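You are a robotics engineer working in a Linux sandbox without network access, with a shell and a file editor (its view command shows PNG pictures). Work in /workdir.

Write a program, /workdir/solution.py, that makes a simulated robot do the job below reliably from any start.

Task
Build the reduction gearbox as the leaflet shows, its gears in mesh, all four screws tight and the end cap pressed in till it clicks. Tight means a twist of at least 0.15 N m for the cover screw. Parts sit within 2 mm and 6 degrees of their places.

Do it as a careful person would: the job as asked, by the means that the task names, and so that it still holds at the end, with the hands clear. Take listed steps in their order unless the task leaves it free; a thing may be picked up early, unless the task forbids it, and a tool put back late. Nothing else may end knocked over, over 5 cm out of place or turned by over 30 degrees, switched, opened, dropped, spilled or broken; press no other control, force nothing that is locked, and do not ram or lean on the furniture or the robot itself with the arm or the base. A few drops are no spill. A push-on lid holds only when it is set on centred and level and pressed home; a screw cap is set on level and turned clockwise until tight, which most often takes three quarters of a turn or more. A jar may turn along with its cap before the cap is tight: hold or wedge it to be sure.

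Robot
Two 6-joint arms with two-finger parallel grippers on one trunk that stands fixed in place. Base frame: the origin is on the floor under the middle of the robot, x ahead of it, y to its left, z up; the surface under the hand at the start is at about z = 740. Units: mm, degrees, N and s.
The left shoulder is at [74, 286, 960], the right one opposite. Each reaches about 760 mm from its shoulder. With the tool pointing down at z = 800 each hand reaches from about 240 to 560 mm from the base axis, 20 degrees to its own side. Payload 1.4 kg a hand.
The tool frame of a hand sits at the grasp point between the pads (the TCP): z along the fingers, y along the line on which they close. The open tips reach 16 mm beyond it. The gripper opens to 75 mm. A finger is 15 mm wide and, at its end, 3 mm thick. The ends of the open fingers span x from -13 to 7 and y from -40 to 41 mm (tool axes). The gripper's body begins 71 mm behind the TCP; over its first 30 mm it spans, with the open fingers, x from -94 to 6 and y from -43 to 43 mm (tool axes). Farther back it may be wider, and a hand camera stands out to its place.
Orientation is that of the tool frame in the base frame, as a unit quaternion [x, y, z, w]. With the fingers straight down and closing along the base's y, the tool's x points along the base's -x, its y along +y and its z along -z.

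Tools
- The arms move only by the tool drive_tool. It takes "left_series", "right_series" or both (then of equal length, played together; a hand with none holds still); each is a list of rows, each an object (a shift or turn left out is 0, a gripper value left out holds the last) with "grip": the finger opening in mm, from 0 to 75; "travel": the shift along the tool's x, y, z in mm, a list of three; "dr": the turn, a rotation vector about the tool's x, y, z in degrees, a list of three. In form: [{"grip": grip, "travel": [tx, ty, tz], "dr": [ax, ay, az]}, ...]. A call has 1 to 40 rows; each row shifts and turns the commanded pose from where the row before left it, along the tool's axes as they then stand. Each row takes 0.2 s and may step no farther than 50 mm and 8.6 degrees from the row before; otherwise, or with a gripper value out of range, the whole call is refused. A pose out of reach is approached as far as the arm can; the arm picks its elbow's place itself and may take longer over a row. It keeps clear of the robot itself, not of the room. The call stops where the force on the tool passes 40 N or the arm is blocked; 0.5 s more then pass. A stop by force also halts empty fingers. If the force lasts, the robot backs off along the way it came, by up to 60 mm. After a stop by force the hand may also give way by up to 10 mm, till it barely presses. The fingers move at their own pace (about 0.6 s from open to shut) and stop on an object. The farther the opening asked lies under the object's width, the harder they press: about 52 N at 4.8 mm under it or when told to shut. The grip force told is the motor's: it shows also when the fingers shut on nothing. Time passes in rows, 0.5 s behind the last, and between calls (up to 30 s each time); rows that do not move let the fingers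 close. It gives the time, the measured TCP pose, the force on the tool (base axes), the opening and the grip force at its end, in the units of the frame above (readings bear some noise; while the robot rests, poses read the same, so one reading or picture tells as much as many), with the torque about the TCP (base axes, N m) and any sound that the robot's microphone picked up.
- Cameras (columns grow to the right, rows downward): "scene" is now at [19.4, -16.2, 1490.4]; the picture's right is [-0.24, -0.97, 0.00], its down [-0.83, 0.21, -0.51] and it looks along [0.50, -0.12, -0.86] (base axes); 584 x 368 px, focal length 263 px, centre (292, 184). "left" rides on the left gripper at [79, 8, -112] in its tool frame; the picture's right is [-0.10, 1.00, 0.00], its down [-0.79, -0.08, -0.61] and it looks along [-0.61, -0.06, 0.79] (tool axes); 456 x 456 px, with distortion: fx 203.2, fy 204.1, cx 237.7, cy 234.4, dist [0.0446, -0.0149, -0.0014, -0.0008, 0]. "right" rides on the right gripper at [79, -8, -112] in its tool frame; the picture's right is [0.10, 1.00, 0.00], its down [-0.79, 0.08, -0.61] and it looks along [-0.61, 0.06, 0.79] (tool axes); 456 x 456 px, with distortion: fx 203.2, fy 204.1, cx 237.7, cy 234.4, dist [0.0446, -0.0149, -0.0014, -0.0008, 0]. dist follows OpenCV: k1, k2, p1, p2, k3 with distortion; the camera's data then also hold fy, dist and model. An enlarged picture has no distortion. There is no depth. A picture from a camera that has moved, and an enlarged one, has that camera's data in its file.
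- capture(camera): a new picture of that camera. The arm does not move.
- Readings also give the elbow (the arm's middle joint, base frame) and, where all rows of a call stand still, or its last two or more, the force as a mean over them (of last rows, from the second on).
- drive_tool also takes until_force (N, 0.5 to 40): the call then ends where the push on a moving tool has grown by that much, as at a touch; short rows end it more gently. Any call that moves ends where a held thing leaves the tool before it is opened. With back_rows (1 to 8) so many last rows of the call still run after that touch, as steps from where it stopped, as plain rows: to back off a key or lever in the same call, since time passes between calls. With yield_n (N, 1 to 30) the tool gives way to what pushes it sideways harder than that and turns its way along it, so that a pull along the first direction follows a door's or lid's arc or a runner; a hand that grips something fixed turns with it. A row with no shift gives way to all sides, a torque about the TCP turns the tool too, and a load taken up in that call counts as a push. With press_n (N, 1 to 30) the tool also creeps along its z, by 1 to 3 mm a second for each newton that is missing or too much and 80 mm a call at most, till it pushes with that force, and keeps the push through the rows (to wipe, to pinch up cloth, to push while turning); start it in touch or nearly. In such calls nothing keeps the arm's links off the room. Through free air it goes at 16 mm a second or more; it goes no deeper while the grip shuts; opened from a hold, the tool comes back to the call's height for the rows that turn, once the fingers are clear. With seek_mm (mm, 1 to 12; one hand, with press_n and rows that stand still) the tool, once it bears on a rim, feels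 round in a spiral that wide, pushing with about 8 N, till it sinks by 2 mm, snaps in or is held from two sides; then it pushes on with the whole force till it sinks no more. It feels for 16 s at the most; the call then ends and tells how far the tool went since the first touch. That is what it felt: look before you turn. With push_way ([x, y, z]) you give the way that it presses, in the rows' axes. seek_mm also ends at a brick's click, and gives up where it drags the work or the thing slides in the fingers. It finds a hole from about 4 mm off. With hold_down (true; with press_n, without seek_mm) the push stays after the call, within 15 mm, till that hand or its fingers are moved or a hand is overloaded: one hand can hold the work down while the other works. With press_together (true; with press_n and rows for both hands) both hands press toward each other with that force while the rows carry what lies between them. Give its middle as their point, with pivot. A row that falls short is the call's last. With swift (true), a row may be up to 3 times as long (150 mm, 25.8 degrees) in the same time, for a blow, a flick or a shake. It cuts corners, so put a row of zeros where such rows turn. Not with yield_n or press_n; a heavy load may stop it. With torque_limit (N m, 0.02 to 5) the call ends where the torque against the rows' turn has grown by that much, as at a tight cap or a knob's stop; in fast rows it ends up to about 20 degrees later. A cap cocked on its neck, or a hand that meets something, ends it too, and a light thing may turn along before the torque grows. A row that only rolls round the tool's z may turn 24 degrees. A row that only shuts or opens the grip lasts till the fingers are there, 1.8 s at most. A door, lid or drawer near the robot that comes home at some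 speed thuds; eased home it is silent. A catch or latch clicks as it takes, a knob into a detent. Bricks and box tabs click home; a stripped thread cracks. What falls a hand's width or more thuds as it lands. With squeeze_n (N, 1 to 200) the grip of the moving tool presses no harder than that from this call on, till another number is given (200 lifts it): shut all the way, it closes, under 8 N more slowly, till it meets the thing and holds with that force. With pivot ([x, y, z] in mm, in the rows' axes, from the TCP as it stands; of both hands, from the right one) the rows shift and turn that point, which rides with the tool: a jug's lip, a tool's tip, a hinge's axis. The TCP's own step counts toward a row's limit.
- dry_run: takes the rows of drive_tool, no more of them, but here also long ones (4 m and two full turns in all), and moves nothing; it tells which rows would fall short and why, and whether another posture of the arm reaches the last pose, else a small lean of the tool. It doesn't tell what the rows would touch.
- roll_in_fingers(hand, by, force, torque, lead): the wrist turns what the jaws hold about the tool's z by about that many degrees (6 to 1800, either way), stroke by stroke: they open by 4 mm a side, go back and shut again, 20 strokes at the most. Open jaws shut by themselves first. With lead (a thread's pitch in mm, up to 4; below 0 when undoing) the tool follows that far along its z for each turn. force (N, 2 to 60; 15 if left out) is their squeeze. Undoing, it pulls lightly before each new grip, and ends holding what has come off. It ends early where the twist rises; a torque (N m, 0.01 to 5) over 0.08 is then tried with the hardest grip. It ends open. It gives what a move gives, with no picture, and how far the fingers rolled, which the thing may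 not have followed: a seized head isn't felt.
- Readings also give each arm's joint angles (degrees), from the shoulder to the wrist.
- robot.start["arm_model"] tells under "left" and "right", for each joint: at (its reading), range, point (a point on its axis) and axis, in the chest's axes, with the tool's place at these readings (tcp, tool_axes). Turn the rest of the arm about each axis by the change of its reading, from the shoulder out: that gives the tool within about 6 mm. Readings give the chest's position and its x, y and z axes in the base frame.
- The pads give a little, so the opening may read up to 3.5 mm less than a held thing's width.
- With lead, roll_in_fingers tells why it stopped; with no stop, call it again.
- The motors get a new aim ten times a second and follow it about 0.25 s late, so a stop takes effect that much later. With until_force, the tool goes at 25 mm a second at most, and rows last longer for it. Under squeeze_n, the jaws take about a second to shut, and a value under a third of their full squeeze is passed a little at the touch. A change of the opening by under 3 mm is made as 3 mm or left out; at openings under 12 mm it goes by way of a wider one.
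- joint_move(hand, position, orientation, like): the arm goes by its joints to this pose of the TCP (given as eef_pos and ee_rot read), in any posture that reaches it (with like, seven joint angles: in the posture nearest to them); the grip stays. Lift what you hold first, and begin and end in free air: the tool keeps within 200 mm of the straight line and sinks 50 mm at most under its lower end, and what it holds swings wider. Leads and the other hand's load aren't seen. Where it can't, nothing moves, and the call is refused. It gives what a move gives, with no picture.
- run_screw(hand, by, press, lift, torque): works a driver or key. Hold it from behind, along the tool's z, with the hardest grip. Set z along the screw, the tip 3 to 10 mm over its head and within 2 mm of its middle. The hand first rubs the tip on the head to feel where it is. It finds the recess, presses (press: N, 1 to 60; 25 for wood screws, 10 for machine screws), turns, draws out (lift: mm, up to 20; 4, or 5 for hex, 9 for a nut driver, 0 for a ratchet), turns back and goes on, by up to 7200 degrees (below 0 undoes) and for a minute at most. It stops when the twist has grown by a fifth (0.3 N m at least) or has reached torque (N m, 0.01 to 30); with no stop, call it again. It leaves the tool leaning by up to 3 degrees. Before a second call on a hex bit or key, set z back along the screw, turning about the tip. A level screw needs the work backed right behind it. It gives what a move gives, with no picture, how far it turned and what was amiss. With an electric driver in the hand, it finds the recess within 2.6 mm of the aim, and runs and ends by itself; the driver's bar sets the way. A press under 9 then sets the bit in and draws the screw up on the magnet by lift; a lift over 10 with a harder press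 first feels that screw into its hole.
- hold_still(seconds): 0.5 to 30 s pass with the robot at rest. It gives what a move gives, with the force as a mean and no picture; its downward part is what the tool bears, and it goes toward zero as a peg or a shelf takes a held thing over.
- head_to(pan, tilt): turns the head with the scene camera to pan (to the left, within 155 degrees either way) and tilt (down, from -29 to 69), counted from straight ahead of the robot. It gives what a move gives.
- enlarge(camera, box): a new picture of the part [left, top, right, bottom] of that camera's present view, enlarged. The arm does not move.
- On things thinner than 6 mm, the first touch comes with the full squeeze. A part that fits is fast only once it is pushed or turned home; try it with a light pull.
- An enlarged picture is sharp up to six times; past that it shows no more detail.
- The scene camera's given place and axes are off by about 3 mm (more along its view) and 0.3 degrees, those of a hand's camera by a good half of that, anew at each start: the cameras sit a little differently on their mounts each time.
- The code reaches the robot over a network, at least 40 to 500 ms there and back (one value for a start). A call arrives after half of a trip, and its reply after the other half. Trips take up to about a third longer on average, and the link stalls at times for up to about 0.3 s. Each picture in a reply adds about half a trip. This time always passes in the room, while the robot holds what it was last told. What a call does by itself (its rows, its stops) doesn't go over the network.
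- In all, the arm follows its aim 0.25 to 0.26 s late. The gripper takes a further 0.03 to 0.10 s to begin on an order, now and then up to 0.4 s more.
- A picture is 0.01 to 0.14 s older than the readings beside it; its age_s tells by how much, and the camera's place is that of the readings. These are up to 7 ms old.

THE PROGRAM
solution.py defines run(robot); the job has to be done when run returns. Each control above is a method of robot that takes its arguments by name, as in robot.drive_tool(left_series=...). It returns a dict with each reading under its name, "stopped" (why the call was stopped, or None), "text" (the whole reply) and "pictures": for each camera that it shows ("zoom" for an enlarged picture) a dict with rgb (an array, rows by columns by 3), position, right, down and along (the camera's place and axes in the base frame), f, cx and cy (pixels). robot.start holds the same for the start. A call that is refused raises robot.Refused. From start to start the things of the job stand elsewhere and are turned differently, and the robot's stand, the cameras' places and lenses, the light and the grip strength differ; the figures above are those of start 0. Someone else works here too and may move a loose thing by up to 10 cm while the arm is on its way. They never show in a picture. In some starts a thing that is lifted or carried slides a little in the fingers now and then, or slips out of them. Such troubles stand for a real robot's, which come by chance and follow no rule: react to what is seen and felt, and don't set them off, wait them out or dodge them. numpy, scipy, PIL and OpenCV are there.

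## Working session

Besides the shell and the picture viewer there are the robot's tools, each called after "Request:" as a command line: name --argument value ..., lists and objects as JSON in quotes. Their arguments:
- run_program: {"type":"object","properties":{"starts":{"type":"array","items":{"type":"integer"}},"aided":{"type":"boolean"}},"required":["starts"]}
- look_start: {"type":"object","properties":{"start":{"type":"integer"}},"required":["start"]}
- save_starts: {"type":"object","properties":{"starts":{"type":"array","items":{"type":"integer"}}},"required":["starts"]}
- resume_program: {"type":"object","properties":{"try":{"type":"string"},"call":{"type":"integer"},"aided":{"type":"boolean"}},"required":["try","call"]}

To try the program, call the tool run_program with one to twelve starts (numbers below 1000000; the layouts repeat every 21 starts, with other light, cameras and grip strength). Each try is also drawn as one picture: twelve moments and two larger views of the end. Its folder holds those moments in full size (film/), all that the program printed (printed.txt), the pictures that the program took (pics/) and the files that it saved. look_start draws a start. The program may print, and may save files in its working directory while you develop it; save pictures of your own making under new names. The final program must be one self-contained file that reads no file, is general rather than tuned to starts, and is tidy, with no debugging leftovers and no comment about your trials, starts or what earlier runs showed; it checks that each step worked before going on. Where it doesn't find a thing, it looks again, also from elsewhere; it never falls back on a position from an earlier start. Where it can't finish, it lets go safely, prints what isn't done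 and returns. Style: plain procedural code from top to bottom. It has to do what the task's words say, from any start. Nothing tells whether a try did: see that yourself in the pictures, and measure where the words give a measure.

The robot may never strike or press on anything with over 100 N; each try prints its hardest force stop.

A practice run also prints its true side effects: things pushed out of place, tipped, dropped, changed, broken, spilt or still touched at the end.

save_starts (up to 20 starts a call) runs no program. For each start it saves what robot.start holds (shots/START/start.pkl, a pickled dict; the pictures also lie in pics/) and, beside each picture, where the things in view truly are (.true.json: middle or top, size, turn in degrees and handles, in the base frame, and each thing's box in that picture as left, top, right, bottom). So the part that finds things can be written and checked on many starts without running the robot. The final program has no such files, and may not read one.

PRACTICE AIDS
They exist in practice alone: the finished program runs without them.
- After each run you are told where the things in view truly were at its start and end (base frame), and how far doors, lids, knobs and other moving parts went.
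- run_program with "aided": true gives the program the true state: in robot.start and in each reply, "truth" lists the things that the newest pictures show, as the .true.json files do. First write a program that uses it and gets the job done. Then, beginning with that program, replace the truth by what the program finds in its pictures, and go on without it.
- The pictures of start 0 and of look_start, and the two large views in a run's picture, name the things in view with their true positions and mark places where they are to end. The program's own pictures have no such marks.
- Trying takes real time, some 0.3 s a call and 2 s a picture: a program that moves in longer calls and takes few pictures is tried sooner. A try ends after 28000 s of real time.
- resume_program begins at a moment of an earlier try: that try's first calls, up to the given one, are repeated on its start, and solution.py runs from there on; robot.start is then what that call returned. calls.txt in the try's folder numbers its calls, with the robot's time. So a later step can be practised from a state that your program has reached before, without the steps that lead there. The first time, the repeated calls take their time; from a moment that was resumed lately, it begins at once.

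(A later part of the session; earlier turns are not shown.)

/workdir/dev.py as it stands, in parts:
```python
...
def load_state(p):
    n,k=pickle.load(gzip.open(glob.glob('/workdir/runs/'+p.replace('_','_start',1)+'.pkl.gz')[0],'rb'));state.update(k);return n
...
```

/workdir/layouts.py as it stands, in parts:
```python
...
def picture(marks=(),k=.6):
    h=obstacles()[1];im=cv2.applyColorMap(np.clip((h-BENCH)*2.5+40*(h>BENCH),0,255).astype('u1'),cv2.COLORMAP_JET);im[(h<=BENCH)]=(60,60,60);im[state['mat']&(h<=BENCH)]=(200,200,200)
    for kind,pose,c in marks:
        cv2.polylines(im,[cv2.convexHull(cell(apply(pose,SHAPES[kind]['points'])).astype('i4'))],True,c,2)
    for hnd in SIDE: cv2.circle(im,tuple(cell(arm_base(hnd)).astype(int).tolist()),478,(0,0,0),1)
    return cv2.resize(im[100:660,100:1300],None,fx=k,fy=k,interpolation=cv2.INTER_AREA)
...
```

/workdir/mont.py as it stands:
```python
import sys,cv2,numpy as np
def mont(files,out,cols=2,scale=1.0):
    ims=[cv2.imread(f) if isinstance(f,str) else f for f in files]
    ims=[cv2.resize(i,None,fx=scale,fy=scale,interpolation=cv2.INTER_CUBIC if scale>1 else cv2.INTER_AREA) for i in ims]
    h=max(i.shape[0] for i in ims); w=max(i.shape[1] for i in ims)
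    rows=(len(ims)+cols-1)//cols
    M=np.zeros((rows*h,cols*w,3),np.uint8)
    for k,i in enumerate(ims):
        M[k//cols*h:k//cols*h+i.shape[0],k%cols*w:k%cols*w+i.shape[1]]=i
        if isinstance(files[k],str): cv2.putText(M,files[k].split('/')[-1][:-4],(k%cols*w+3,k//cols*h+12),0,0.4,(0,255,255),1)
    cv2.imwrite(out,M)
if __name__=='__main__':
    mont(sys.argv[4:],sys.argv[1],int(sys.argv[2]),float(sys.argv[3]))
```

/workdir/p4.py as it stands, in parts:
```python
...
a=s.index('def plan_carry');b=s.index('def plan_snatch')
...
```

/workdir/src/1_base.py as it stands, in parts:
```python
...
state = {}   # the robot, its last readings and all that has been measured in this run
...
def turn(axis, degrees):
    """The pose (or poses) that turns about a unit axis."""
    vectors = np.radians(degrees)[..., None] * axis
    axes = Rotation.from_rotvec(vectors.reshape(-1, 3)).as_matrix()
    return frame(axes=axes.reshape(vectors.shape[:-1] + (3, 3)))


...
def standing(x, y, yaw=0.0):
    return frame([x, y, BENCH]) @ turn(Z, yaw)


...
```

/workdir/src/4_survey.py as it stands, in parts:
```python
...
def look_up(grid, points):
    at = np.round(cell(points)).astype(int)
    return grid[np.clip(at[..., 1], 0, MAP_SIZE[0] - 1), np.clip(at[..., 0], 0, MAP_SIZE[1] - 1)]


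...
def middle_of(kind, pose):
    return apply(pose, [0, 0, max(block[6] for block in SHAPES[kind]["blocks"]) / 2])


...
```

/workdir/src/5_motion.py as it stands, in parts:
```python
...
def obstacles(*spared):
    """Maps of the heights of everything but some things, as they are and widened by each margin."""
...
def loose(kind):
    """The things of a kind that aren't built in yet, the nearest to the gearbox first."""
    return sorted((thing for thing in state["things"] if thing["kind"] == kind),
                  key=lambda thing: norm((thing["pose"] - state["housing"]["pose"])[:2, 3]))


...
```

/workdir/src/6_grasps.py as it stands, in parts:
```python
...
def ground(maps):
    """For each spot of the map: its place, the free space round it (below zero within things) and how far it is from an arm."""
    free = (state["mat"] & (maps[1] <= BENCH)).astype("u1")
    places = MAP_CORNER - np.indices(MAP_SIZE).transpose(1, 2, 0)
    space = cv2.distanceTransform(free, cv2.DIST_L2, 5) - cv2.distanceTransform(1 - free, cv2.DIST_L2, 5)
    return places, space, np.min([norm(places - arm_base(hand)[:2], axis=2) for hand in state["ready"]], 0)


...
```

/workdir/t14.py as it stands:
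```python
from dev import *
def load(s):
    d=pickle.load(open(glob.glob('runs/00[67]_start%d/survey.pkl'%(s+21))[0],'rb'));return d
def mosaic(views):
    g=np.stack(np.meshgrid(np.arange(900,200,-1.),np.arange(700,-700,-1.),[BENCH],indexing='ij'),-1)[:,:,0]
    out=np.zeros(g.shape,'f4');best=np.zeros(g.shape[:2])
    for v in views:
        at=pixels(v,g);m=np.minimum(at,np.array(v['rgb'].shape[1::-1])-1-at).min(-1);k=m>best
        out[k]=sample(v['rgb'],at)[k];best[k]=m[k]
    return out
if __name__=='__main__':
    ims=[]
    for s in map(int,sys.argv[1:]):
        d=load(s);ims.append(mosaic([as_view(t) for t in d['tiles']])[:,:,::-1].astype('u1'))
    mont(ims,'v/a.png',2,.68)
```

```bash
cd /workdir && cat src/7_steps.py src/9_run.py; cat tests/log.py; cat dev.py ed.py build.py
```

```text
# ---------------------------------------------------------------- building parts in

PITCH, THREAD = 1.25, 8.1   # of the screws, and how far they go into the housing
TIGHT = 0.25                # the twist that ends their turning, in N m
LAG = 2.7                   # a part that stays so far over its aim has been stopped
CLEAR = BENCH + 92          # fingertips are clear of the gearbox at this height
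SLAB = (6, 6, 1.5, 0.3, 0.3, 2)

# How far over its seat a part is held last, lined up first and last, and sunk.
DESCENTS = {"floor bearing": (5, (62, 10), (4.5,)), "shaft": (0, (62, 16), (8, 3, -1)), "cover": (0, (50, 12), (4, -1)),
            "end bearing": (11, (48, 37), (27, 17, 9)), "middle bearing": (11, (40, 16), (9,)),
            "screw": (THREAD, (34, 19), (12, 8)), "cap": (3, (35, 9), (4, 1.5))}
# What to try in turn where a part is stopped: shifts along and across the fingers, and a turn for gear teeth.
NUDGES = [(0, 0, 0), (0, 0, 9), (1.3, 0, -9), (-1.3, 0, 17), (0, 1.3, 4), (0, -1.3, -4), (2.4, 0, 13), (-2.4, 0, -13)]
# How far aside, above and leaning a part may seem to be when it is home, and when it has entered its seat.
HOME = {"bearing": (3, 1.6, 4), "cover": (5, 4, 2.5), "screw": (3, 3.5, 6), "cap": (3, 2, 4),
        **dict.fromkeys(SHAFTS, (4, 3.5, 5))}
ENTERED = {**HOME, "bearing": (14, 12, 32), "screw": (3, 12.5, 15), "cap": (3, 11, 15)}


def sight(hand, seat):
    """The pose of a seat as the hand finds it now. The held cover hides the housing from the hand
    camera, so for the cover the head camera tells how the two lie to each other."""
    kind, pose = holding(hand)
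    if kind != "cover":
        return look_at_gearbox(hand, 8) @ seat
    seen = look("scene", SHAPES["cover"], [pose], 12, SLAB)
    require(seen is not None, "the cover isn't seen over the housing")
    return pose @ inv(seen) @ state["housing"]["pose"] @ seat


def align(hand, seat, height, tolerance):
    """Brings the held thing to a height over its seat in the gearbox. Gives the seat's pose as seen."""
    for count in range(5):
        seen = sight(hand, seat)
        miss = (raised(seen, height) - holding(hand)[1])[:3, 3]
        if count == 4 or norm(miss[:2]) < tolerance and abs(miss[2]) < 3:
            return seen
        move(hand, [raised(seen, height) @ state["held"][hand][1]], step=12)


def sink(hand, seen, heights, back):
    """Lowers the held thing toward its seat through some heights. Where it is stopped, the hand wiggles
    it on a spiral, and a gear that stands on teeth also to and fro. Tells whether it got down; if not, it is lifted back."""
    thing, grasp = state["held"][hand]
    for height in heights:
        aim = raised(seen, height)
        move(hand, [aim @ grasp], step=3)
        if (holding(hand)[1] - aim)[2, 3] > LAG:
            angles = np.radians(np.arange(1, 25) * 45)
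            spiral = np.minimum(angles / 3, 3.5)[:, None] * np.c_[np.cos(angles), np.sin(angles), 0 * angles]
            turns = turn(Z, 10 * np.sin(angles / 3) * (thing["kind"] in SHAFTS and height > 5))
            move(hand, [*(frame(spiral) @ aim @ turns @ grasp), aim @ grasp], start=aim @ grasp)
            if (holding(hand)[1] - aim)[2, 3] > LAG + 1.5:
                move(hand, [raised(seen, back) @ grasp], step=6, start=aim @ grasp)
                return False
    for _ in range(2):
        if thing["kind"] == "bearing" and norm((holding(hand)[1] - aim)[:2, 3]) > 1.5:
            move(hand, [aim @ grasp], step=3)
    return True


def insert(hand, seat, descent):
    """Carries the held part to the gearbox, lowers it into a seat and lets it go."""
    _, (first, last), heights = descent
    kind = holding(hand)[0]
    travel(hand, raised(state["housing"]["pose"] @ seat @ state["held"][hand][1], first))
    look_in_hand(hand)
    if kind != "cover":
        look_at_gearbox(hand, 20)
    align(hand, seat, first, 2.5)
    for along, across, angle in NUDGES:
        side = tool(hand)[:3, 1] * [1, 1, 0]
        shift = frame((along * np.cross(side, Z) + across * side) @ state["housing"]["pose"][:3, :3])
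        seen = align(hand, shift @ seat @ turn(Z, angle * (kind in SHAFTS)), last, 0.7)
        if sink(hand, seen, heights, last + 2):
            return let_go(hand, RELEASE if kind == "bearing" else 4, max(CLEAR - apply(tool(hand), 16 * Z)[2], 25))
        look_in_hand(hand)
    raise Trouble(f"the {kind} doesn't go in")


def offset(thing, seat):
    """How a part lies to a seat: aside, above and leaning."""
    pose = inv(state["housing"]["pose"] @ seat) @ thing["pose"]
    return np.array([norm(pose[:2, 3]), pose[2, 3], lean(pose)])


def lies_in(thing, seat, tolerances):
    return np.all(offset(thing, seat) < tolerances[thing["kind"]]) and offset(thing, seat)[1] > -6


def is_cocked(thing, seat):
    aside, _, leaning = offset(thing, seat)
    return thing["kind"] == "bearing" and bool(aside > 3 or leaning > 5)


def inspect(hand, thing):
    """Measures how a part lies in the gearbox, level or cocked. Gives its pose as the hand finds it."""
    kind, expected = thing["kind"], inv(state["housing"]["pose"]) @ thing["pose"]
    if kind == "cover":
        gearbox, spread = state["housing"]["pose"], (6, 6, 5, 4, 4, 2)
    else:
        gearbox, spread = look_at_gearbox(hand, 10, (kind, thing["pose"])), (2, 2, 4, 5, 5, 0.01)
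    level = [gearbox @ raised(expected, rise) for rise in (0, -4, -9)]
    cocked = [pose @ turn(Z, way) @ turn(Y, angle) for pose in level for way in range(0, 360, 45) for angle in (9, 20)]
    for guesses, least in ((level, 0.6), (level + cocked * (kind != "cover"), 0.45)):
        seen = look(hand, SHAPES[kind], guesses, 7, spread, least=least, heights=obstacles(thing)[0])
        if seen is not None:
            thing["pose"] = state["housing"]["pose"] @ inv(gearbox) @ seen
            return seen
    forget(thing)
    raise Trouble(f"the {kind} isn't seen in its seat")


def search_gearbox(kind, seats):
    """Looks down at the gearbox for a missing part, which may lie in a seat or have dropped on it."""
    centre = apply(state["housing"]["pose"], FLANGE * Z)
    views = {hand: viewpoints(hand, centre, ranges=(120, 90)) for hand in state["ready"]}
    hand = max(views, key=lambda hand: len(views[hand]))
    require(len(views[hand]), "the gearbox is out of reach")
    travel(hand, views[hand][0], grip=75)
    for seat in seats:
        thing = {"kind": kind, "pose": state["housing"]["pose"] @ raised(seat, 0 if kind in SHAFTS + ("cover",) else 9)}
        state["things"].append(thing)
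        with suppress(Trouble):
            return inspect(hand, thing)
        forget(thing)
    if kind in ("bearing", "screw", "cap"):
        gearbox, covered = look_at_gearbox(hand, 20), not wanted()["cover"]
        twins = [(other, gearbox @ seat) for other, seat in state["built"] if other == kind and seat[2, 3] == seats[0][2, 3]]
        poses = [gearbox @ resting(kind, (0, 0), leaning, azimuth, level) for level in ((57, 67) if covered else (13.5, FLANGE))
                 for leaning, azimuth in ([(78, azimuth) for azimuth in range(0, 360, 20)] if kind == "screw" else [(0, 0)])]
        seen = look(hand, SHAPES[kind], poses, 90, (6, 6, 5, 10, 10, 0.01), twins, least=0.6)
        thing = seen is not None and {"kind": kind, "pose": state["housing"]["pose"] @ inv(gearbox) @ seen}
        state["things"] += [thing] if thing and on_gearbox(thing) else []


def press(thing, seat, forces):
    """Presses a bearing or the cap home with the fingertips, harder each time till it clicks.
    A cocked bearing is touched on its high side and drawn to the middle of its pocket."""
    kind, pose, cocked = thing["kind"], state["housing"]["pose"] @ seat, is_cocked(thing, seat)
    axis, aside = (inv(pose) @ thing["pose"])[:3, 2:].T * [1, 1, 0]
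    high, aside = aside / 14 - axis, frame(cocked * pose[:3, :3] @ aside)
    ways, spot = PRESSING_HOLDS["cocked" if cocked else kind], frame(9.5 * high / norm(high) if cocked else 0 * high)
    (costs,), (grasps,) = grasp_costs(kind, [raised(pose @ spot, 9)], 0, obstacles(thing), ways)
    costs += np.repeat([0.5 * (hand in state["parked"]) for hand in SIDE], len(ways))
    require(np.isfinite(costs.min()), f"the {kind} can't be reached for pressing")
    hand, grasp = list(SIDE)[costs.argmin() // len(ways)], seat @ spot @ grasps[costs.argmin()]
    clear = max(CLEAR - apply(state["housing"]["pose"] @ grasp, 16 * Z)[2], 25)
    travel(hand, raised(aside @ state["housing"]["pose"] @ grasp, clear), grip=ways[0]["width"])
    proud = max(offset(thing, seat)[1] + 4 * cocked, 4)
    for height in (clear, proud + 8, proud + 3):
        aim = look_at_gearbox(hand, 20 if height == clear else 8, (kind, thing["pose"])) @ grasp
        command = raised(aside @ aim, height)
        move(hand, [command], step=12)
    for force, place in zip(forces, (aside @ aim, aim, aim)):
        command, start = straining(hand, place, np.r_[-force * Z, 0, 0, 0]), command
        heard = state["heard"]
        if drive(hand, [command], step=4, rest=2, start=start)["stopped"]:
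            command = None
        if command is None or state["heard"] != heard:
            break
    move(hand, [raised(aim, clear)], step=12, start=command)
    set_grip(hand, 45)
    thing["pose"] = raised(pose, 2)
    inspect(hand, thing)


def plan_strokes(foot, maps):
    """The hand, its grasp and the run of angles that turn a screw best."""
    plans = []
    for hand in SIDE:
        angles = heading(foot - arm_base(hand)) + np.arange(120, -121, -10)
        for tilt in (15, 22, 28, 35):
            grasp = frame(-2 * X) @ hold(13, 18, tilt)["pose"]
            poses = frame(foot) @ turn(Z, angles) @ grasp
            fine = np.isfinite(effort(hand, poses, 13, 5, maps)) & (room(hand, poses) > 14)
            stroke = max((run[good] for run, good in zip(*(np.split(each, np.flatnonzero(~fine)) for each in (angles, fine)))), key=len)
            plans.append((len(stroke) - tilt / 5 - (hand in state["parked"]), hand, grasp, stroke))
    return max(plans, key=lambda plan: plan[0])[1:]


def tighten(thing, seat):
    """Turns a screw by its head, stroke by stroke, till two strokes running end at the tightening twist."""
    hand, grasp, angles = plan_strokes(apply(state["housing"]["pose"], seat[:3, 3]), obstacles(thing))
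    require(len(angles) > 6, "the screw can't be reached for turning")

    def at(angle, sunk=0.0):
        return frame(np.r_[foot[:2], max(foot[2] - sunk, bottom)]) @ turn(Z, angle) @ grasp

    def arc(first, last):
        return np.linspace(first, last, int(abs(last - first) / 22) + 2)[1:]

    foot, bottom = thing["pose"][:3, 3], -np.inf
    travel(hand, raised(at(angles[len(angles) // 2]), 28), grip=23)
    foot = inspect(hand, thing)[:3, 3]
    require(lies_in(thing, seat, ENTERED), "the screw has missed its hole")
    bottom, heights = foot[2] - offset(thing, seat)[1], obstacles(thing)[0]
    move(hand, [raised(at(angle), 14) for angle in arc(angles[len(angles) // 2], angles[0])], swift=True)
    move(hand, [raised(at(angles[0]), 9)])
    turned = stops = strokes = 0
    while stops < 2 and turned < (THREAD / PITCH + 2.5) * 360 and strokes < 60:
        seen = look(hand, SHAPES["screw"], [frame(foot)], 5, (2, 2, 0.3, 0.3, 0.3, 0.01), heights=heights)
        require(seen is not None, "the screw isn't seen in its hole")
        foot, strokes = seen[:3, 3], strokes + 1
        for _ in range(2):
            if norm((at(angles[0]) - tool(hand))[:3, 3]) > 1.1:
                move(hand, [at(angles[0])], step=8)
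        poses = [at(angle, (angles[0] - angle) / 360 * PITCH) for angle in arc(angles[0], angles[-1])]
        stopped = drive(hand, poses, grip=0, start=at(angles[0]), swift=not stops, torque_limit=TIGHT)["stopped"]
        swept = (angles[0] - heading((tool(hand) @ inv(grasp))[:3, 0]) + 20) % 360 - 20
        if opening(hand) > 6:
            turned, stops = turned + swept, stops + 1 if "torque" in str(stopped) else 0
            foot = foot - Z * swept / 360 * PITCH
        move(hand, [at(angle) for angle in arc(angles[0] - swept, angles[0])], grip=23, swift=True,
             start=None if stopped else poses[-1])
    move(hand, [raised(at(angle), 28) for angle in np.r_[angles[0], arc(angles[0], angles[len(angles) // 2])]], swift=True)
    thing["pose"] = state["housing"]["pose"] @ seat
    inspect(hand, thing)
    require(stops == 2, "the screw doesn't get tight")


# ---------------------------------------------------------------- the steps

def awkwardness(poses, maps):
    """How ill places of the housing suit the work of the two arms."""
    points = apply(poses, [(x, 0, 0) for x in POCKETS] + [(x, y, 0) for x, y in SCREW_HOLES])
    far = np.array([norm((points - arm_base(hand))[..., :2], axis=-1) for hand in SIDE])
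    pockets, screws = np.maximum(far[..., :3] - 505, 0) / 60, np.maximum(far[..., 3:].min(0) - 490, 0) / 30
    return (pockets ** 2).sum((0, 2)) + (screws ** 2).sum(1)


def lifting_cost(poses, maps):
    """What it costs to take the cover from places on the bench to the housing."""
    seats = state["housing"]["pose"] @ frame(FLANGE * Z) @ turn(Z, np.array([0, 180]))
    putting = grasp_costs("cover", seats, RELEASE, maps)[0].min(0)
    return (2 * grasp_costs("cover", poses, 6, maps)[0] + putting - putting.min()).min(1)


def prepare():
    """Calibrates the arms, and slides the housing to where both can work on it."""
    calibrate()
    for _ in range(3):
        if not relocate(state["housing"], awkwardness):
            break
        calibrate()


def install(kind, seats, descent):
    """Builds a part in at one of some seats, from wherever it lies now, and checks that it is home."""
    seats = [seat for seat in seats if not any(other in SHAFTS and kind in SHAFTS and np.allclose(seat[:2, 3], taken[:2, 3])
                                               for other, taken in state["built"])]
    if state["attempt"] and len(loose(kind)) < wanted()[kind]:
        search_gearbox(kind, seats)
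    if not loose(kind) or state["attempt"] > 2 and len(loose(kind)) < wanted()[kind]:
        scan(kind)
    require(loose(kind), f"no {kind} is found")
    thing = loose(kind)[0]
    seat = min(seats, key=lambda seat: offset(thing, seat)[0])
    if not lies_in(thing, seat, ENTERED):
        if kind == "cover":
            while relocate(thing, lifting_cost):
                survey(head_tiles())
                require(loose(kind), "the cover isn't found")
                thing = loose(kind)[0]
            find_housing()
        rise = descent[0]
        plan = fetch([thing] if on_gearbox(thing) else loose(kind), [state["housing"]["pose"] @ raised(seat, rise) for seat in seats])
        thing, seat = plan["thing"], raised(inv(state["housing"]["pose"]) @ plan["target"], -rise)
        insert(plan["hand"], seat, descent)
        if kind != "screw":
            inspect(plan["hand"], thing)
            require(lies_in(thing, seat, ENTERED), f"the {kind} has missed its seat")
    if kind == "screw":
        tighten(thing, seat)
    elif kind == "cap":
        press(thing, seat, (10, 18, 26))
    elif kind == "bearing" and (seat[2, 3] > FLANGE or not lies_in(thing, seat, HOME)):
        press(thing, seat, (2, 7, 12) if is_cocked(thing, seat) else (2, 7))
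    require(lies_in(thing, seat, HOME), f"the {kind} isn't home")
    forget(thing)
    state["built"].append((kind, seat))


def find_housing():
    """Measures the open gearbox with the head camera."""
    for hand in SIDE:
        park(hand)
    seen = look("scene", gearbox_shape(), [state["housing"]["pose"]], 15, SLAB)
    require(seen is not None, "the gearbox isn't seen where it was")
    state["housing"]["pose"] = standing(*apply(seen, Z * FLANGE)[:2], heading(seen[:3, 0]))


def free_hands():
    """Puts down what a hand still holds."""
    for hand in SIDE:
        if state["held"][hand] and opening(hand) > 5:
            with suppress(Trouble):
                put_away(hand)
        if state["held"][hand]:
            state["held"][hand] = None
            set_grip(hand, opening(hand) + 10)


def persist(step, *arguments):
    """Does a step; after a trouble it frees the hands, looks at the bench again and starts over.
    Gives the last trouble if the step still fails."""
    state["shunned"] = []
    for state["attempt"] in range(9):
        try:
            if state["attempt"] and step is not prepare:
                survey(head_tiles())
            return step(*arguments)
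        except (Trouble, ValueError, cv2.error) as trouble:
            last = trouble
            state["shunned"] += [tool(hand) for hand in SIDE if hand not in state["parked"]]
            free_hands()
    return last


def run(robot):
    def seats(height, *places):
        return [frame([x, y, height]) for x, y in places]

    ends = (POCKETS[0], 0), (POCKETS[2], 0)
    steps = [("housing", prepare)]
    steps += [("floor bearing", install, "bearing", seats(POCKET_FLOOR, (x, 0)), DESCENTS["floor bearing"]) for x in POCKETS]
    steps += [("output shaft", install, "output", seats(POCKET_FLOOR, *ends), DESCENTS["shaft"]),
              ("cluster gear", install, "cluster", seats(POCKET_FLOOR, (0, 0)), DESCENTS["shaft"]),
              ("input pinion", install, "pinion", seats(POCKET_FLOOR, *ends), DESCENTS["shaft"]),
              ("cover", install, "cover", seats(FLANGE, (0, 0)), DESCENTS["cover"])]
    steps += [("cover bearing", install, "bearing", seats(FLANGE + 6, (x, 0)), DESCENTS["end bearing" if x else "middle bearing"])
              for x in POCKETS]
    steps += [("screw", install, "screw", seats(FLANGE - THREAD, hole), DESCENTS["screw"]) for hole in SCREW_HOLES]
    steps += [("end cap", install, "cap", seats(FLANGE + 14, (0, 0)), DESCENTS["cap"])]

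    wake(robot)
    while steps:
        trouble = persist(*steps[0][1:])
        if trouble:
            print(f"Stopped because {trouble}. Not done: {', '.join(step[0] for step in steps)}.")
            break
        del steps[0]
    for hand in SIDE:
        with suppress(Trouble):
            park(hand)


# ======== practice-only logging
import pickle, time, os, traceback, gzip
np.set_printoptions(suppress=True, precision=2, linewidth=200)
DEV = {"n": 0, "fits": [], "looks": [], "step": -1, "resume": None, "until": 99, "troubles": 0}
def log(*a): print("[%d %.0fs]" % (DEV["n"], state.get("read", {}).get("clock", 0)), *a, file=open("log.txt", "a"))
def wrap(f):
    old = globals()[f.__name__[1:]]
    globals()[f.__name__[1:]] = lambda *a, **k: f(old, *a, **k)
def _trouble(self, *a):
    DEV["troubles"] += 1
    log("TROUBLE", *a, "<", [fr.name for fr in traceback.extract_stack()[:-1] if fr.name[0] not in "_<" and "solution" in fr.filename][::-1][:6])
    Exception.__init__(self, *a)
Trouble.__init__ = _trouble
@wrap
def _call(old, control, **k):
    DEV["n"] += 1
    r = old(control, **k)
    if r.get("heard"): log("HEARD", r["heard"])
    if r.get("stopped"): log("STOP", r["stopped"][:90])
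    return r
@wrap
def _enlarged(old, *a):
    v = old(*a); v["n"] = DEV["n"]; return v
@wrap
def _fit(old, view, model, pose, *a, **k):
    r = old(view, model, pose, *a, **k)
    if "n" in view:
        kind = [n for n, m in SHAPES.items() if m is model]
        DEV["fits"].append((view["n"], kind[0] if kind else list(state["built"]) if "parts" in model else model, view["pose"], view["f"], view["centre"], r[0], r[1], pose, np.packbits(view["free"] > 0.5) if not DEV["fits"] or DEV["fits"][-1][0] != view["n"] else None))
    return r
def save(name):
    keep = {k: v for k, v in state.items() if k != "robot"}
    keep["read"] = {k: v for k, v in state["read"].items() if k != "pictures"}
    keep["lens"] = {k: dict(v, rgb=np.zeros(v["rgb"].shape[:2] + (0,)), free=None) for k, v in state["lens"].items()}
    pickle.dump((DEV["n"], keep), gzip.open("%s.pkl.gz" % name, "wb", compresslevel=1))
def restore(robot, path):
    DEV["n"], keep = pickle.load(gzip.open(path, "rb"))
    state.update(keep, robot=robot)
    state["read"].update({k: v for k, v in robot.start.items() if k != "pictures"})
def dump(): pickle.dump(DEV["fits"], open("fits.pkl", "wb")); pickle.dump(DEV["looks"], open("looks.pkl", "wb"))
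@wrap
def _wake(old, robot):
    if DEV["resume"]: restore(robot, "/workdir/runs/%s/step%d.pkl.gz" % DEV["resume"])
    else: old(robot)
@wrap
def _persist(old, step, *a):
    DEV["step"] += 1
    if DEV["resume"] and DEV["step"] < DEV["resume"][1]: return None
    if DEV["step"] > DEV["until"]: return "enough"
    save("step%d" % DEV["step"]); log("==== STEP", DEV["step"], *a[:1])
    try: return old(step, *a)
    finally: dump()
def _noisy(name):
    old = globals()[name]
    def f(*a):
        try: return old(*a)
        except Trouble: raise
        except Exception: log("Traceback", traceback.format_exc()); raise
    globals()[name] = f
for _n in ("prepare", "install", "survey"): _noisy(_n)
def guarded(f):
    def run(robot):
        try: f(robot)
        except Exception: log(traceback.format_exc()); print(traceback.format_exc()[-300:])
        finally: dump(); log("END built", len(state["built"]), "troubles", DEV["troubles"])
    return run
run = guarded(run)
def F(hand, what=""):
    r = state["read"]; log(what, "at", tool(hand)[:3, 3].round(1), "F", r[hand + "_contact_force"], "T", r[hand + "_wrist_torque"], "open", opening(hand), r[hand + "_grip_force"])
def rel(pose, H=None):
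    H = state["housing"]["pose"] if H is None else H
    p = inv(H) @ pose
    return "%s lean %.1f" % (p[:3, 3].round(2), lean(p))
def snap(hand, size=1.0):
    c = tool(hand) @ state["mount"][hand]; w = dict(state["lens"][hand], pose=c)
    enlarged(hand, w, pixels(w, apply(tool(hand), [0, 0, 16])), size); log(" snap")
@wrap
def _look(old, hand, model, poses, *a, **k):
    r = old(hand, model, poses, *a, **k); DEV["looks"].append((DEV["n"], poses, a[:2]))
    log("   look", hand[0], ([n for n, m in SHAPES.items() if m is model] + ["gearbox"])[0], "q %.2f" % DEV["q"], None if r is None else untwist(inv(poses[0]) @ r).round(1))
    return r
@wrap
def _sink(old, hand, seen, heights, back):
    for h in heights:
        ok = old(hand, seen, [h], back); log("  sink", h, "ok" if ok else "BLOCKED", rel(holding(hand)[1], seen), state["read"][hand + "_contact_force"])
        if not ok: return False
    return True
@wrap
def _align(old, hand, seat, height, *a, **k):
    r = old(hand, seat, height, *a, **k); log("  aligned", height, rel(holding(hand)[1], r)); return r
@wrap
def _plan_carry(old, thing, *a, **k):
    t = time.process_time(); p = old(thing, *a, **k)
    log(" plan", thing["kind"], thing["pose"][:3, 3].round(), "lean %.0f" % lean(thing["pose"]), p["hand"], "cost %.2f" % p["cost"], "final" if p["final"] else "stage %s lean %.0f" % (p["target"][:3, 3].round(), lean(p["target"])),
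        "w", p["width"], "gap", p["gap"], "tilts %.0f %.0f" % tuple(np.degrees(np.arcsin(-(q @ p["grasp"])[2, 0])) for q in (thing["pose"], p["target"])), "%.1fs" % (time.process_time() - t))
    return p
@wrap
def _plan_slide(old, thing, *a):
    t = time.process_time(); p = old(thing, *a)
    if np.isfinite(p["cost"]): log(" SLIDE plan", thing["kind"], p["hand"], "%.1f" % p["cost"], p["path"][0][:2, 3].round(), "->", p["path"][-1][:2, 3].round(), "yaw %.0f -> %.0f" % tuple(heading(p["path"][k][:3, 0]) for k in (0, -1)), "w", p["width"], "at", p["grasp"][:2, 3].round(), "tilt %.0f" % (180 - lean(p["grasp"])), [t["kind"] for t in p["in way"]], "%.1fs" % (time.process_time() - t))
    else: log(" SLIDE plan none")
    return p
@wrap
def _pick(old, plan):
    log(" PICK", plan["thing"]["kind"], plan["hand"])
    if not old(plan): return log("  REPLAN")
    log("  picked", opening(plan["hand"]), state["read"][plan["hand"] + "_grip_force"], untwist(inv(plan["grasp"]) @ state["held"][plan["hand"]][1]).round(1))
    return True
@wrap
def _plan_snatch(old, thing, maps):
    p = old(thing, maps); log(" SNATCH", thing["pose"][:3, 3].round(), "cost %.2f" % p["cost"], *((p["hand"], p["width"], untwist(turn(Y, 78) @ p["grasp"]).round(), p["target"][:2, 3].round()) if "hand" in p else ())); return p
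@wrap
def _straining(old, hand, pose, load):
    log("   strain", load.round(1), "at", tool(hand)[:3, 3].round(1), "aim-here", (pose - tool(hand))[:3, 3].round(1), untwist(pose @ inv(tool(hand)))[5].round(1), "F", state["read"][hand + "_contact_force"], "open", opening(hand))
    return old(hand, pose, load)
@wrap
def _survey(old, tiles):
    t = time.process_time(); old(tiles)
    log(" SURVEY %.0fs" % (time.process_time() - t), "yaw %.1f" % heading(state["housing"]["pose"][:3, 0]), " ".join("%s%s%s" % (t["kind"][:3], middle_of(t["kind"], t["pose"])[:2].round().astype(int), "L%.0f" % lean(t["pose"]) if lean(t["pose"]) > 3 else "") for t in state["things"]))
@wrap
def _scan(old, kind):
    log(" SCAN", kind); old(kind); log(" scanned", [t["pose"][:3, 3].round() for t in loose(kind)])
@wrap
def _solve_offsets(old, s):
    r = old(s); log("   offsets", s[-1][0], state["offsets"][s[-1][0]].round(1), "misses", r[1].round(1)); return r
@wrap
def _inspect(old, hand, thing):
    r = old(hand, thing); log("  INSPECT", thing["kind"], rel(thing["pose"])); return r
@wrap
def _plan_strokes(old, foot, maps):
    r = old(foot, maps); log("  strokes", r[0], "tilt %.0f" % (180 - lean(r[1])), "range", 10 * len(r[2]) - 10); return r
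@wrap
def _set_down(old, hand, target, *a):
    log(" SET DOWN", target[:3, 3].round(), "lean %.0f" % lean(target)); old(hand, target, *a)
@wrap
def _drive(old, hand, poses, *a, **k):
    if len(poses) == 25 and state["held"][hand]: log("   WIGGLE from", (tool(hand) - poses[-1])[:3, 3].round(1))
    r = old(hand, poses, *a, **k)
    if len(poses) and norm((poses[-1] - tool(hand))[:3, 3]) > 22 and "torque_limit" not in k and "start" not in k: log("   SHORT", (poses[-1] - tool(hand))[:3, 3].round(), "at", tool(hand)[:3, 3].round(), len(poses))
    if "torque_limit" in k: log("   stroke", (inv(tool(hand)) @ poses[-1])[:3, 3].round(1), "z %.1f" % poses[-1][2, 3], opening(hand), r[hand + "_wrist_torque"][2])
    return r
@wrap
def _plan_rake(old, thing, maps):
    p = old(thing, maps); log(" RAKE plan", thing["pose"][:3, 3].round(), "cost %.2f" % p["cost"], *((p["hand"], p["stroke"].round(), "tilt %.0f" % (180 - lean(p["touch"]))) if "hand" in p else ())); return p
@wrap
def _rake(old, plan):
    a = plan["thing"]["pose"]; log(" RAKE", plan["thing"]["kind"]); old(plan); log(" RAKED", (middle_of(plan["thing"]["kind"], plan["thing"]["pose"]) - middle_of(plan["thing"]["kind"], a)).round(1))
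@wrap
def _let_go(old, hand, *a):
    log("  let go", opening(hand)); old(hand, *a)
@wrap
def _recognise(old, view, model, *a):
    r = old(view, model, *a); DEV["q"] = r[1]; return r
@wrap
def _search_gearbox(old, kind, seats):
    log(" SCAN gearbox", kind); old(kind, seats); log(" scanned", [(rel(t["pose"])) for t in loose(kind) if on_gearbox(t)])
"Development helpers: loads the program's parts without its run()."
import glob,pickle,sys,time
for _f in sorted(glob.glob('/workdir/src/[0-8]*.py')): exec(compile(open(_f).read(),_f,'exec'))
from mont import mont
np.set_printoptions(suppress=True,precision=2,linewidth=170)
def draw(view,items,k=1,gamma=.7):
    im=(255*(np.clip(view['rgb'][:,:,::-1],0,255)/255)**gamma).astype('u1')
    im=cv2.resize(im,None,fx=k,fy=k,interpolation=cv2.INTER_CUBIC)
    for kind,pose in items:
        _,at,n,pol=visible_edges(view,SHAPES[kind] if isinstance(kind,str) else kind,pose,True)
        for u,s in zip((at+.5)*k-.5,in_sight(view,at)):
            if abs(u).max()<5000: cv2.circle(im,tuple((u*16).astype(int)),9,(0,255,255) if s else (255,0,255),-1,cv2.LINE_AA,4)
    return im

import gzip
def log(*a): print(*a)
def load_state(p):
    n,k=pickle.load(gzip.open(glob.glob('/workdir/runs/'+p.replace('_','_start',1)+'.pkl.gz')[0],'rb'));state.update(k);return n
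import json,os
def zoom_files(run):
    ns=[int(l.split()[0]) for l in open(run+'/calls.txt') if 'enlarge' in l];fs=sorted(glob.glob(run+'/pics/*_zoom.png'),key=lambda f:int(os.path.basename(f).split('_')[0]))
    return dict(zip(ns[::-1],fs[::-1]))
def saved_view(run,n):
    f=zoom_files('/workdir/runs/'+run.replace('_','_start'))[n];j=json.load(open(f[:-4]+'.json'));j['rgb']=cv2.imread(f)[:,:,::-1];return as_view(j)
"sub(file, old, new): exact single replacement in src/"
import glob
def sub(n,old,new):
    f=glob.glob('/workdir/src/%s_*.py'%n)[0] if isinstance(n,int) else n
    s=open(f).read();assert s.count(old)==1,(f,s.count(old),old[:60]);open(f,'w').write(s.replace(old,new))
def between(n,a,b,new):
    f=glob.glob('/workdir/src/%s_*.py'%n)[0] if isinstance(n,int) else n
    s=open(f).read();assert s.count(a)==1,(f,s.count(a),a);i=s.index(a);j=s.index(b,i+1) if b else len(s);open(f,'w').write(s[:i]+new+s[j:])
"python build.py [extra files]: joins src/*.py (and practice-only files) into solution.py"
import glob,sys
parts=sorted(glob.glob('/workdir/src/[0-9]*.py'))+sys.argv[1:]
open('/workdir/solution.py','w').write(''.join(open(f).read() for f in parts))
```

```bash
cd /workdir && cp -r src src_bak8 && python lg.py 047_152 10 | cut -c1-260 | head -70; cat lg.py
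```

```text
##### 047_152
[487 854s] STEP 10 bearing
  [487 854s] plan bearing [786. 256. 740.] lean 0 left cost inf final w 28 gap 6 tilts 0 0 0.3s
  [487 854s] RAKE plan [786. 256. 740.] cost 10.29 left [-39. 22. 0.] tilt 55
  [487 854s] RAKE bearing
  [497 875s] RAKED [-31.9 17.3 0. ]
  [497 875s] plan bearing [754. 274. 740.] lean 1 left cost inf final w 28 gap 6 tilts 0 0 0.3s
  [497 875s] RAKE plan [754. 274. 740.] cost inf
  [497 875s] TROUBLE the bearing can't be grasped where it lies <fetch,f
  [504 882s] plan bearing [751. 271. 740.] lean 0 left cost inf final w 28 gap 6 tilts 0 0 0.3s
  [504 882s] RAKE plan [751. 271. 740.] cost inf
  [504 882s] TROUBLE the bearing can't be grasped where it lies <fetch,f
  [510 882s] plan bearing [751. 271. 740.] lean 0 left cost inf final w 28 gap 6 tilts 0 0 0.2s
  [510 882s] RAKE plan [751. 271. 740.] cost inf
  [510 882s] TROUBLE the bearing can't be grasped where it lies <fetch,f
  [516 882s] plan bearing [750. 271. 740.] lean 0 left cost inf final w 28 gap 6 tilts 0 0 0.2s
  [516 882s] RAKE plan [750. 271. 740.] cost inf
  [516 882s] TROUBLE the bearing can't be grasped where it lies <fetch,f
  [522 882s] plan bearing [751. 271. 740.] lean 0 left cost inf final w 28 gap 6 tilts 0 0 0.2s
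  [522 882s] RAKE plan [751. 271. 740.] cost inf
  [522 882s] TROUBLE the bearing can't be grasped where it lies <fetch,f
  [528 882s] plan bearing [751. 271. 740.] lean 0 left cost inf final w 28 gap 6 tilts 0 0 0.2s
  [528 882s] RAKE plan [751. 271. 740.] cost inf
  [528 882s] TROUBLE the bearing can't be grasped where it lies <fetch,f
  [534 882s] plan bearing [751. 271. 740.] lean 0 left cost inf final w 28 gap 6 tilts 0 0 0.2s
  [534 882s] RAKE plan [751. 271. 740.] cost inf
  [534 882s] TROUBLE the bearing can't be grasped where it lies <fetch,f
  [540 882s] plan bearing [751. 271. 740.] lean 0 left cost inf final w 28 gap 6 tilts 0 0 0.2s
  [540 882s] RAKE plan [751. 271. 740.] cost inf
  [540 882s] TROUBLE the bearing can't be grasped where it lies <fetch,f
  [546 882s] plan bearing [751. 271. 740.] lean 0 left cost inf final w 28 gap 6 tilts 0 0 0.2s
  [546 882s] RAKE plan [751. 271. 740.] cost inf
  [546 882s] TROUBLE the bearing can't be grasped where it lies <fetch,f
  [546 882s] END built 9 troubles 11
"python lg.py 031_63 [from_step]: the notable lines of a log"
import sys,re
for r in [a for a in sys.argv[1:] if '_' in a]:
    first=([int(a) for a in sys.argv[1:] if '_' not in a]+[0])[0];step=0;out=[];strokes=0
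    print('#####',r)
    for l in open('runs/%s/log.txt'%r.replace('_','_start')):
        l=l.rstrip();m=re.search(r'STEP (\d+)',l)
        if m: step=int(m[1])
        if step<first: continue
        if 'stroke [' in l: strokes+=1;continue
        if 'torque grew' in l: out[-1]+=' |%d:T'%strokes;strokes=0;continue
        q=re.search(r'look . \w+ q (\S+)',l)
        p=re.search(r' plan .* cost (\S+) (\w+)',l)
        if m: out.append(re.sub(r'==== ','',l))
        elif q and (float(q[1])<.55 or 'None' in l) or p and (float(p[1])>2.5 or p[2]!='final') or re.search('TROUBLE|STOP|WIGGLE|BLOCKED|SLIDE|RAKE|SNATCH|REPLAN|SCAN|scanned|HEARD|END|Traceback|Error|SET DOWN',l) or 'SURVEY' in l and '-s' in sys.argv:
            out.append('  '+re.sub(r"\s+"," ",re.sub(r" < \[.*",lambda m:' <'+','.join(w for w in re.findall(r'\w+',m[0]) if w not in('require','persist','run','install')),l))[:170])
    s=''
    for o in out: s+=(' ' if o[0]=='[' and s and s.split('\n')[-1][:1]=='[' else '\n')+o
    print(s.strip())
```

```bash
cd /workdir && python lg.py 047_157 5 | cut -c1-260 | head -70; cat layouts.py | head -30; cat t61.py t68.py
```

```text
##### 047_157
[164 313s] STEP 5 cluster
  [187 342s] WIGGLE from [ 2.7 -2.6 3.5]
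  [189 350s] WIGGLE from [ 5.8 -4.9 4.2]
  [194 358s] look l cluster q 0.38 None
  [195 358s] TROUBLE the cluster has missed its seat <f
  [204 389s] look r cluster q 0.53 [ 5.5 -37.5 43.6 -104.3 100.4 11.2]
  [204 389s] REPLAN
  [204 389s] plan cluster [452. -70. 798.] lean 146 left cost inf final w 17.1 gap 6 tilts -34 0 18.6s
  [204 389s] TROUBLE the cluster can't be grasped where it lies <fetch,f
  [211 425s] plan cluster [452. -70. 798.] lean 146 left cost inf final w 17.1 gap 6 tilts -34 0 15.1s
  [211 425s] TROUBLE the cluster can't be grasped where it lies <fetch,f
  [217 425s] plan cluster [452. -70. 798.] lean 146 left cost inf final w 17.1 gap 6 tilts -34 0 14.6s
  [217 425s] TROUBLE the cluster can't be grasped where it lies <fetch,f
  [223 425s] plan cluster [452. -70. 798.] lean 146 left cost inf final w 17.1 gap 6 tilts -34 0 15.1s
  [223 425s] TROUBLE the cluster can't be grasped where it lies <fetch,f
  [229 425s] plan cluster [452. -70. 798.] lean 146 left cost inf final w 17.1 gap 6 tilts -34 0 16.9s
  [229 425s] TROUBLE the cluster can't be grasped where it lies <fetch,f
  [235 425s] plan cluster [452. -70. 798.] lean 146 left cost inf final w 17.1 gap 6 tilts -34 0 16.3s
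  [235 425s] TROUBLE the cluster can't be grasped where it lies <fetch,f
  [241 425s] plan cluster [452. -70. 798.] lean 146 left cost inf final w 17.1 gap 6 tilts -34 0 14.8s
  [241 425s] TROUBLE the cluster can't be grasped where it lies <fetch,f
  [247 425s] plan cluster [452. -70. 798.] lean 146 left cost inf final w 17.1 gap 6 tilts -34 0 16.6s
  [247 425s] TROUBLE the cluster can't be grasped where it lies <fetch,f
  [247 425s] END built 4 troubles 9
"Offline states of the 20 surveyed layouts: python layouts.py [n...] rebuilds and checks them."
from dev import *
from t14 import load
NAME={'gearbox housing':'housing','gearbox cover':'cover','sealed bearing':'bearing','end cap':'cap','cluster gear shaft':'cluster','input pinion shaft':'pinion'}
def kind_of(n): return NAME.get(n) or ('output' if 'output' in n else 'screw' if 'screw' in n else None)
def layout(s):
    state.clear();state.update(pickle.load(gzip.open('/workdir/v/layout%d.pkl.gz'%s,'rb')));state.update(ready=set(SIDE),shunned=[])
def picture(marks=(),k=.6):
    h=obstacles()[1];im=cv2.applyColorMap(np.clip((h-BENCH)*2.5+40*(h>BENCH),0,255).astype('u1'),cv2.COLORMAP_JET);im[(h<=BENCH)]=(60,60,60);im[state['mat']&(h<=BENCH)]=(200,200,200)
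    for kind,pose,c in marks:
        cv2.polylines(im,[cv2.convexHull(cell(apply(pose,SHAPES[kind]['points'])).astype('i4'))],True,c,2)
    for hnd in SIDE: cv2.circle(im,tuple(cell(arm_base(hnd)).astype(int).tolist()),478,(0,0,0),1)
    return cv2.resize(im[100:660,100:1300],None,fx=k,fy=k,interpolation=cv2.INTER_AREA)
if __name__=='__main__':
  for s in (map(int,sys.argv[1:]) if len(sys.argv)>1 else range(20)):
    d=load(s);t=time.time();state.clear()
    state['ruled out']=[];state.update(things=[],built=[],parked=set(),ready=set(SIDE),shunned=[],housing={"kind":"housing","pose":standing(500,0,90)},held=dict.fromkeys(SIDE),offsets=dict.fromkeys(SIDE,np.zeros(6)))
    state['head error']=np.eye(4)
    tiles=[as_view(p) for p in d['tiles']];hv=as_view(d['housing'])
    H=find_slab(stitch(tiles),SHAPES['housing']);H6,q6=fit(hv,SHAPES['housing'],H,(20,20,20,3,3,3))
    tr=[t for t in d['truth'] if 'housing' in t['name']][0];state['head error']=standing(*tr['centre'][:2],heading(H6[:3,0]))@inv(H6)
    survey(tiles);things=state['things']
    o='%d %.1fs'%(s,time.time()-t);used=set();E=[]
    for tr in d['truth']:
        k=kind_of(tr['name'])
        if not k: continue
        c=[(norm((middle_of(k,th['pose'])-tr['centre'])[:2]),i) for i,th in enumerate(things) if th['kind']==k]
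        e,i=min(c) if c else (99,-1)
        if e>9: o+=' MISS %s %s'%(k,tr['centre'])
        else:
"regression of screw looks with another colour mix"
from dev import *
import dev
def views(run,kind,every=1):
    F=pickle.load(open(run+'/fits.pkl','rb'));L=pickle.load(open(run+'/looks.pkl','rb'));Z_=zoom_files(run);first={}
    for x in F: first.setdefault(x[0],x)
    for n,poses,(span,spread) in L:
        x=first.get(n)
        if x is None or x[1]!=kind or n not in Z_: continue
        rgb=cv2.GaussianBlur(cv2.imread(Z_[n])[:,:,::-1].astype('f4'),(0,0),.7)
        free=np.unpackbits(x[8])[:rgb.shape[0]*rgb.shape[1]].reshape(rgb.shape[:2]).astype('f4')
        yield n,dict(rgb=rgb,pose=x[2],f=x[3],centre=x[4],free=free),poses,span,spread
if __name__=='__main__':
  ims=[];tot=[]
  for run in sorted(glob.glob('runs/034_start*')):
    for n,v,poses,span,spread in views(run,'screw'):
        if poses[0][2,3]>775: continue
        rgb=v['rgb'];m=SHAPES['screw']
        a=match(recoloured(v,3*rgb-2*rgb.mean(2,keepdims=True)),m,poses,span,spread)
        b=match(recoloured(v,3*rgb-2*rgb.mean(2,keepdims=True)+5*np.maximum(rgb[...,2:]-1.1*rgb[...,1:2],0)),m,poses,span,spread)
        d=norm(middle_of('screw',a[0])-middle_of('screw',b[0]));tot.append((a[1],b[1],d))
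        if d>1.5 or abs(a[1]-b[1])>.12:
            print(run[5:],n,'%.2f %.2f d %.1f'%(a[1],b[1],d),'lean %.0f'%lean(poses[0]))
            if d>1.5: ims+=[draw(v,[('screw',a[0])],.5),draw(v,[('screw',b[0])],.5)]
  print(len(tot),np.mean(tot,0));mont(ims[:36],'v/a.png',6,1)
"overlay of the first guess of looks"
from dev import *
import show
ims=[]
for a in sys.argv[1:]:
    if '_' in a: run='runs/'+a.replace('_','_start');F=pickle.load(open(run+'/fits.pkl','rb'));L={l[0]:l for l in pickle.load(open(run+'/looks.pkl','rb'))};continue
    n=int(a);x=[x for x in F if x[0]==n][0]
    rgb=cv2.imread(zoom_files(run)[n])[:,:,::-1].astype('f4');free=np.unpackbits(x[8])[:rgb.shape[0]*rgb.shape[1]].reshape(rgb.shape[:2]).astype('f4')
    ims.append(draw(dict(rgb=rgb,pose=x[2],f=x[3],centre=x[4],free=free),[(show.model(x[1]),L[n][1][0])]))
mont(ims,'v/a.png',4,1)
```

```bash
cd /workdir && cat > t69.py <<'E'
from dev import *
from layouts import picture
load_state('047_152/step10')
b=loose('bearing')[0];b['pose']=standing(751,271)
maps=obstacles(b)
print(state['ready'],state['offsets'])
cv2.imwrite('v/a.png',picture([('bearing',b['pose'],(0,0,255))],1))
_, space, far = ground(maps)
strokes = np.vstack([length * turn(Z, np.arange(0, 360, 15))[:, :3, 0] for length in range(20, 61, 5)])
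lanes = middle_of('bearing', b["pose"]) + strokes[:, None] * np.linspace(0, 1, 12)[:, None]
widths = look_up(space, lanes)
merit = np.minimum(widths, 30) - 1.5 * np.maximum(look_up(far, lanes), 600)
gain = (merit[:, -1] - merit[:, 0]) * (widths.min(1) >= min(widths[0, 0] - 1, 19)) - norm(strokes, axis=1) / 20
for k in np.argsort(-gain)[:10]: print(strokes[k],gain[k],widths[k])
E
python t69.py; grep -n -A42 "STEP 5" runs/047_start157/log.txt | cut -c1-200
```

```text
{'left', 'right'} {'left': array([ 0.54, -0.14,  0.6 , -1.74,  0.52,  0.52]), 'right': array([ 0.18, -0.02,  0.24, -0.15,  2.16,  0.59])}
[-6.47 24.15  0.  ] 2.635034042668849 [26. 25. 25. 24. 24. 23. 22. 22. 21. 21. 20. 20.]
[-5.18 19.32  0.  ] 2.3030823022079403 [26. 26. 25. 25. 24. 24. 23. 23. 22. 22. 21. 21.]
[ -5.18 -19.32   0.  ] -0.1034688763934355 [26. 26. 25. 25. 24. 24. 23. 23. 22. 22. 21. 21.]
[ 0. 20.  0.] -0.17550639460796447 [26. 26. 26. 26. 26. 26. 26. 26. 26. 26. 26. 26.]
[ 0. 25.  0.] -0.35496004969763817 [26. 26. 26. 26. 26. 26. 26. 26. 26. 26. 26. 26.]
[ -6.47 -24.15   0.  ] -0.40855231480691123 [26. 25. 25. 24. 24. 23. 22. 22. 21. 21. 20. 20.]
[ 0. 30.  0.] -0.5886794420757724 [26. 26. 26. 26. 26. 26. 26. 26. 26. 26. 26. 26.]
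[ 0. 35.  0.] -0.8766671287487497 [26. 26. 26. 26. 26. 26. 26. 26. 26. 26. 26. 26.]
[-19.32   5.18   0.  ] -0.9999999999999998 [26. 24. 22. 21. 19. 17. 15. 14. 12. 10.  8.  7.]
[-19.32  -5.18   0.  ] -0.9999999999999998 [26. 24. 22. 21. 19. 17. 15. 14. 12. 10.  8.  7.]
117:[164 313s] ==== STEP 5 cluster
118-[164 313s]  plan cluster [374. 188. 740.] lean 0 left cost 0.39 final w 17.1 gap 6 tilts 20 20 0.2s
119-[164 313s]  PICK cluster left
120-[166 318s]    look l cluster q 0.90 [ 1.4  0.5 -3.3  0.5  0.2 -0. ]
121-[168 319s]    look l cluster q 0.89 [-0.1 -0.4  0.4  0.1  0.  -0. ]
122-[170 322s]   picked 16.0 50.9 [-0.7  0.   0.2 -0.1 -0.1  0. ]
123-[172 325s]    look l cluster q 0.81 [-0.  -0.   0.2  0.2 -0.   0. ]
124-[173 325s]    look l gearbox q 0.82 [ 0.8 -0.6  1.3  0.2  0.4 -0. ]
125-[174 325s]    look l gearbox q 0.77 [-0.3  0.2  1.3  0.2  0.3  0. ]
126-[176 328s]    look l gearbox q 0.77 [-0.6 -0.3  1.3  0.2  0.5  0.1]
127-[176 328s]   aligned 62 [-1.05  0.44 61.  ] lean 0.4
128-[177 328s]    look l gearbox q 0.75 [-0.3  0.3  1.3  0.3  0.5  0. ]
129-[179 332s]    look l gearbox q 0.82 [-0.8  0.5  0.7 -0.4  0.6 -0.4]
130-[181 334s]    look l gearbox q 0.81 [-1.6  1.3  0.9 -0.5  0.5 -0.2]
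131-[183 336s]    look l gearbox q 0.80 [-0.6 -0.7  1.3 -0.2  0.4  0.3]
132-[185 338s]    look l gearbox q 0.85 [-0.2 -0.2  1.  -0.6  0.5 -0.3]
133-[185 338s]   aligned 16 [ 1.7  -0.3  17.57] lean 0.1
134-[186 341s]   sink 8 ok [ 0.98 -0.29 10.58] lean 0.2 [-0.3, 0.3, -1.7]
135-[187 342s]    WIGGLE from [ 2.7 -2.6  3.5]
136-[188 348s]   sink 3 ok [ 7.4  -1.83  5.94] lean 1.6 [2.7, -2.4, 0.7]
137-[189 350s]    WIGGLE from [ 5.8 -4.9  4.2]
138-[190 356s]   sink -1 ok [11.17 -2.4   2.55] lean 2.2 [3.6, -3.4, 4.5]
139-[190 356s]   let go 16.0
140-[193 358s]    look l gearbox q 0.78 [ 1.1 -0.9  0.6  0.2  0.3  0.3]
141-[194 358s]    look l cluster q 0.38 None
142-[195 358s]    look l cluster q 0.71 [-10.6   0.9  -1.    4.6  20.   -0.8]
143-[195 358s]   INSPECT cluster [-1.94  0.25  8.85] lean 17.6
144-[195 358s] TROUBLE the cluster has missed its seat < ['require', 'install', 'f', 'persist', 'run', 'run']
145-[202 367s]  SURVEY 14s yaw 108.7 clu[461 -31]L18 hou[452 -24] cov[ 593 -278] bea[354 389] bea[515 468] bea[367 323] cap[638  16] pin[718 316] scr[ 393 -232] scr[ 629 -152]L77 scr[ 439 -290]L79 scr
146-[202 367s]  plan cluster [454. -26. 749.] lean 18 right cost 0.43 final w 17.1 gap 6 tilts 4 20 0.4s
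147-[202 367s]  PICK cluster right
148-[204 389s]    look r cluster q 0.53 [   5.5  -37.5   43.6 -104.3  100.4   11.2]
149-[204 389s]   REPLAN
150-[204 389s]  plan cluster [452. -70. 798.] lean 146 left cost inf final w 17.1 gap 6 tilts -34 0 18.6s
151-[204 389s] TROUBLE the cluster can't be grasped where it lies < ['require', 'fetch', 'install', 'f', 'persist', 'run']
152-[211 425s]  SURVEY 15s yaw 108.7 clu[460 -56]L146 hou[452 -24] cov[ 593 -278] bea[354 390] bea[515 468] bea[367 323] cap[638  16] pin[718 316] scr[ 393 -232] scr[ 629 -152]L77 scr[ 439 -290]L79 sc
153-[211 425s]  plan cluster [452. -70. 798.] lean 146 left cost inf final w 17.1 gap 6 tilts -34 0 15.1s
154-[211 425s] TROUBLE the cluster can't be grasped where it lies < ['require', 'fetch', 'install', 'f', 'persist', 'run']
155-[217 425s]  SURVEY 12s yaw 108.7 clu[460 -56]L146 hou[452 -24] cov[ 593 -278] bea[354 390] bea[515 468] bea[367 323] cap[638  16] pin[718 316] scr[ 393 -232] scr[ 630 -152]L77 scr[ 439 -290]L78 sc
156-[217 425s]  plan cluster [452. -70. 798.] lean 146 left cost inf final w 17.1 gap 6 tilts -34 0 14.6s
157-[217 425s] TROUBLE the cluster can't be grasped where it lies < ['require', 'fetch', 'install', 'f', 'persist', 'run']
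158-[223 425s]  SURVEY 12s yaw 108.7 clu[460 -56]L146 hou[452 -24] cov[ 593 -278] bea[354 390] bea[515 468] bea[367 323] cap[638  16] pin[718 316] scr[ 393 -232] scr[ 629 -152]L77 scr[ 439 -290]L79 sc
159-[223 425s]  plan cluster [452. -70. 798.] lean 146 left cost inf final w 17.1 gap 6 tilts -34 0 15.1s
```

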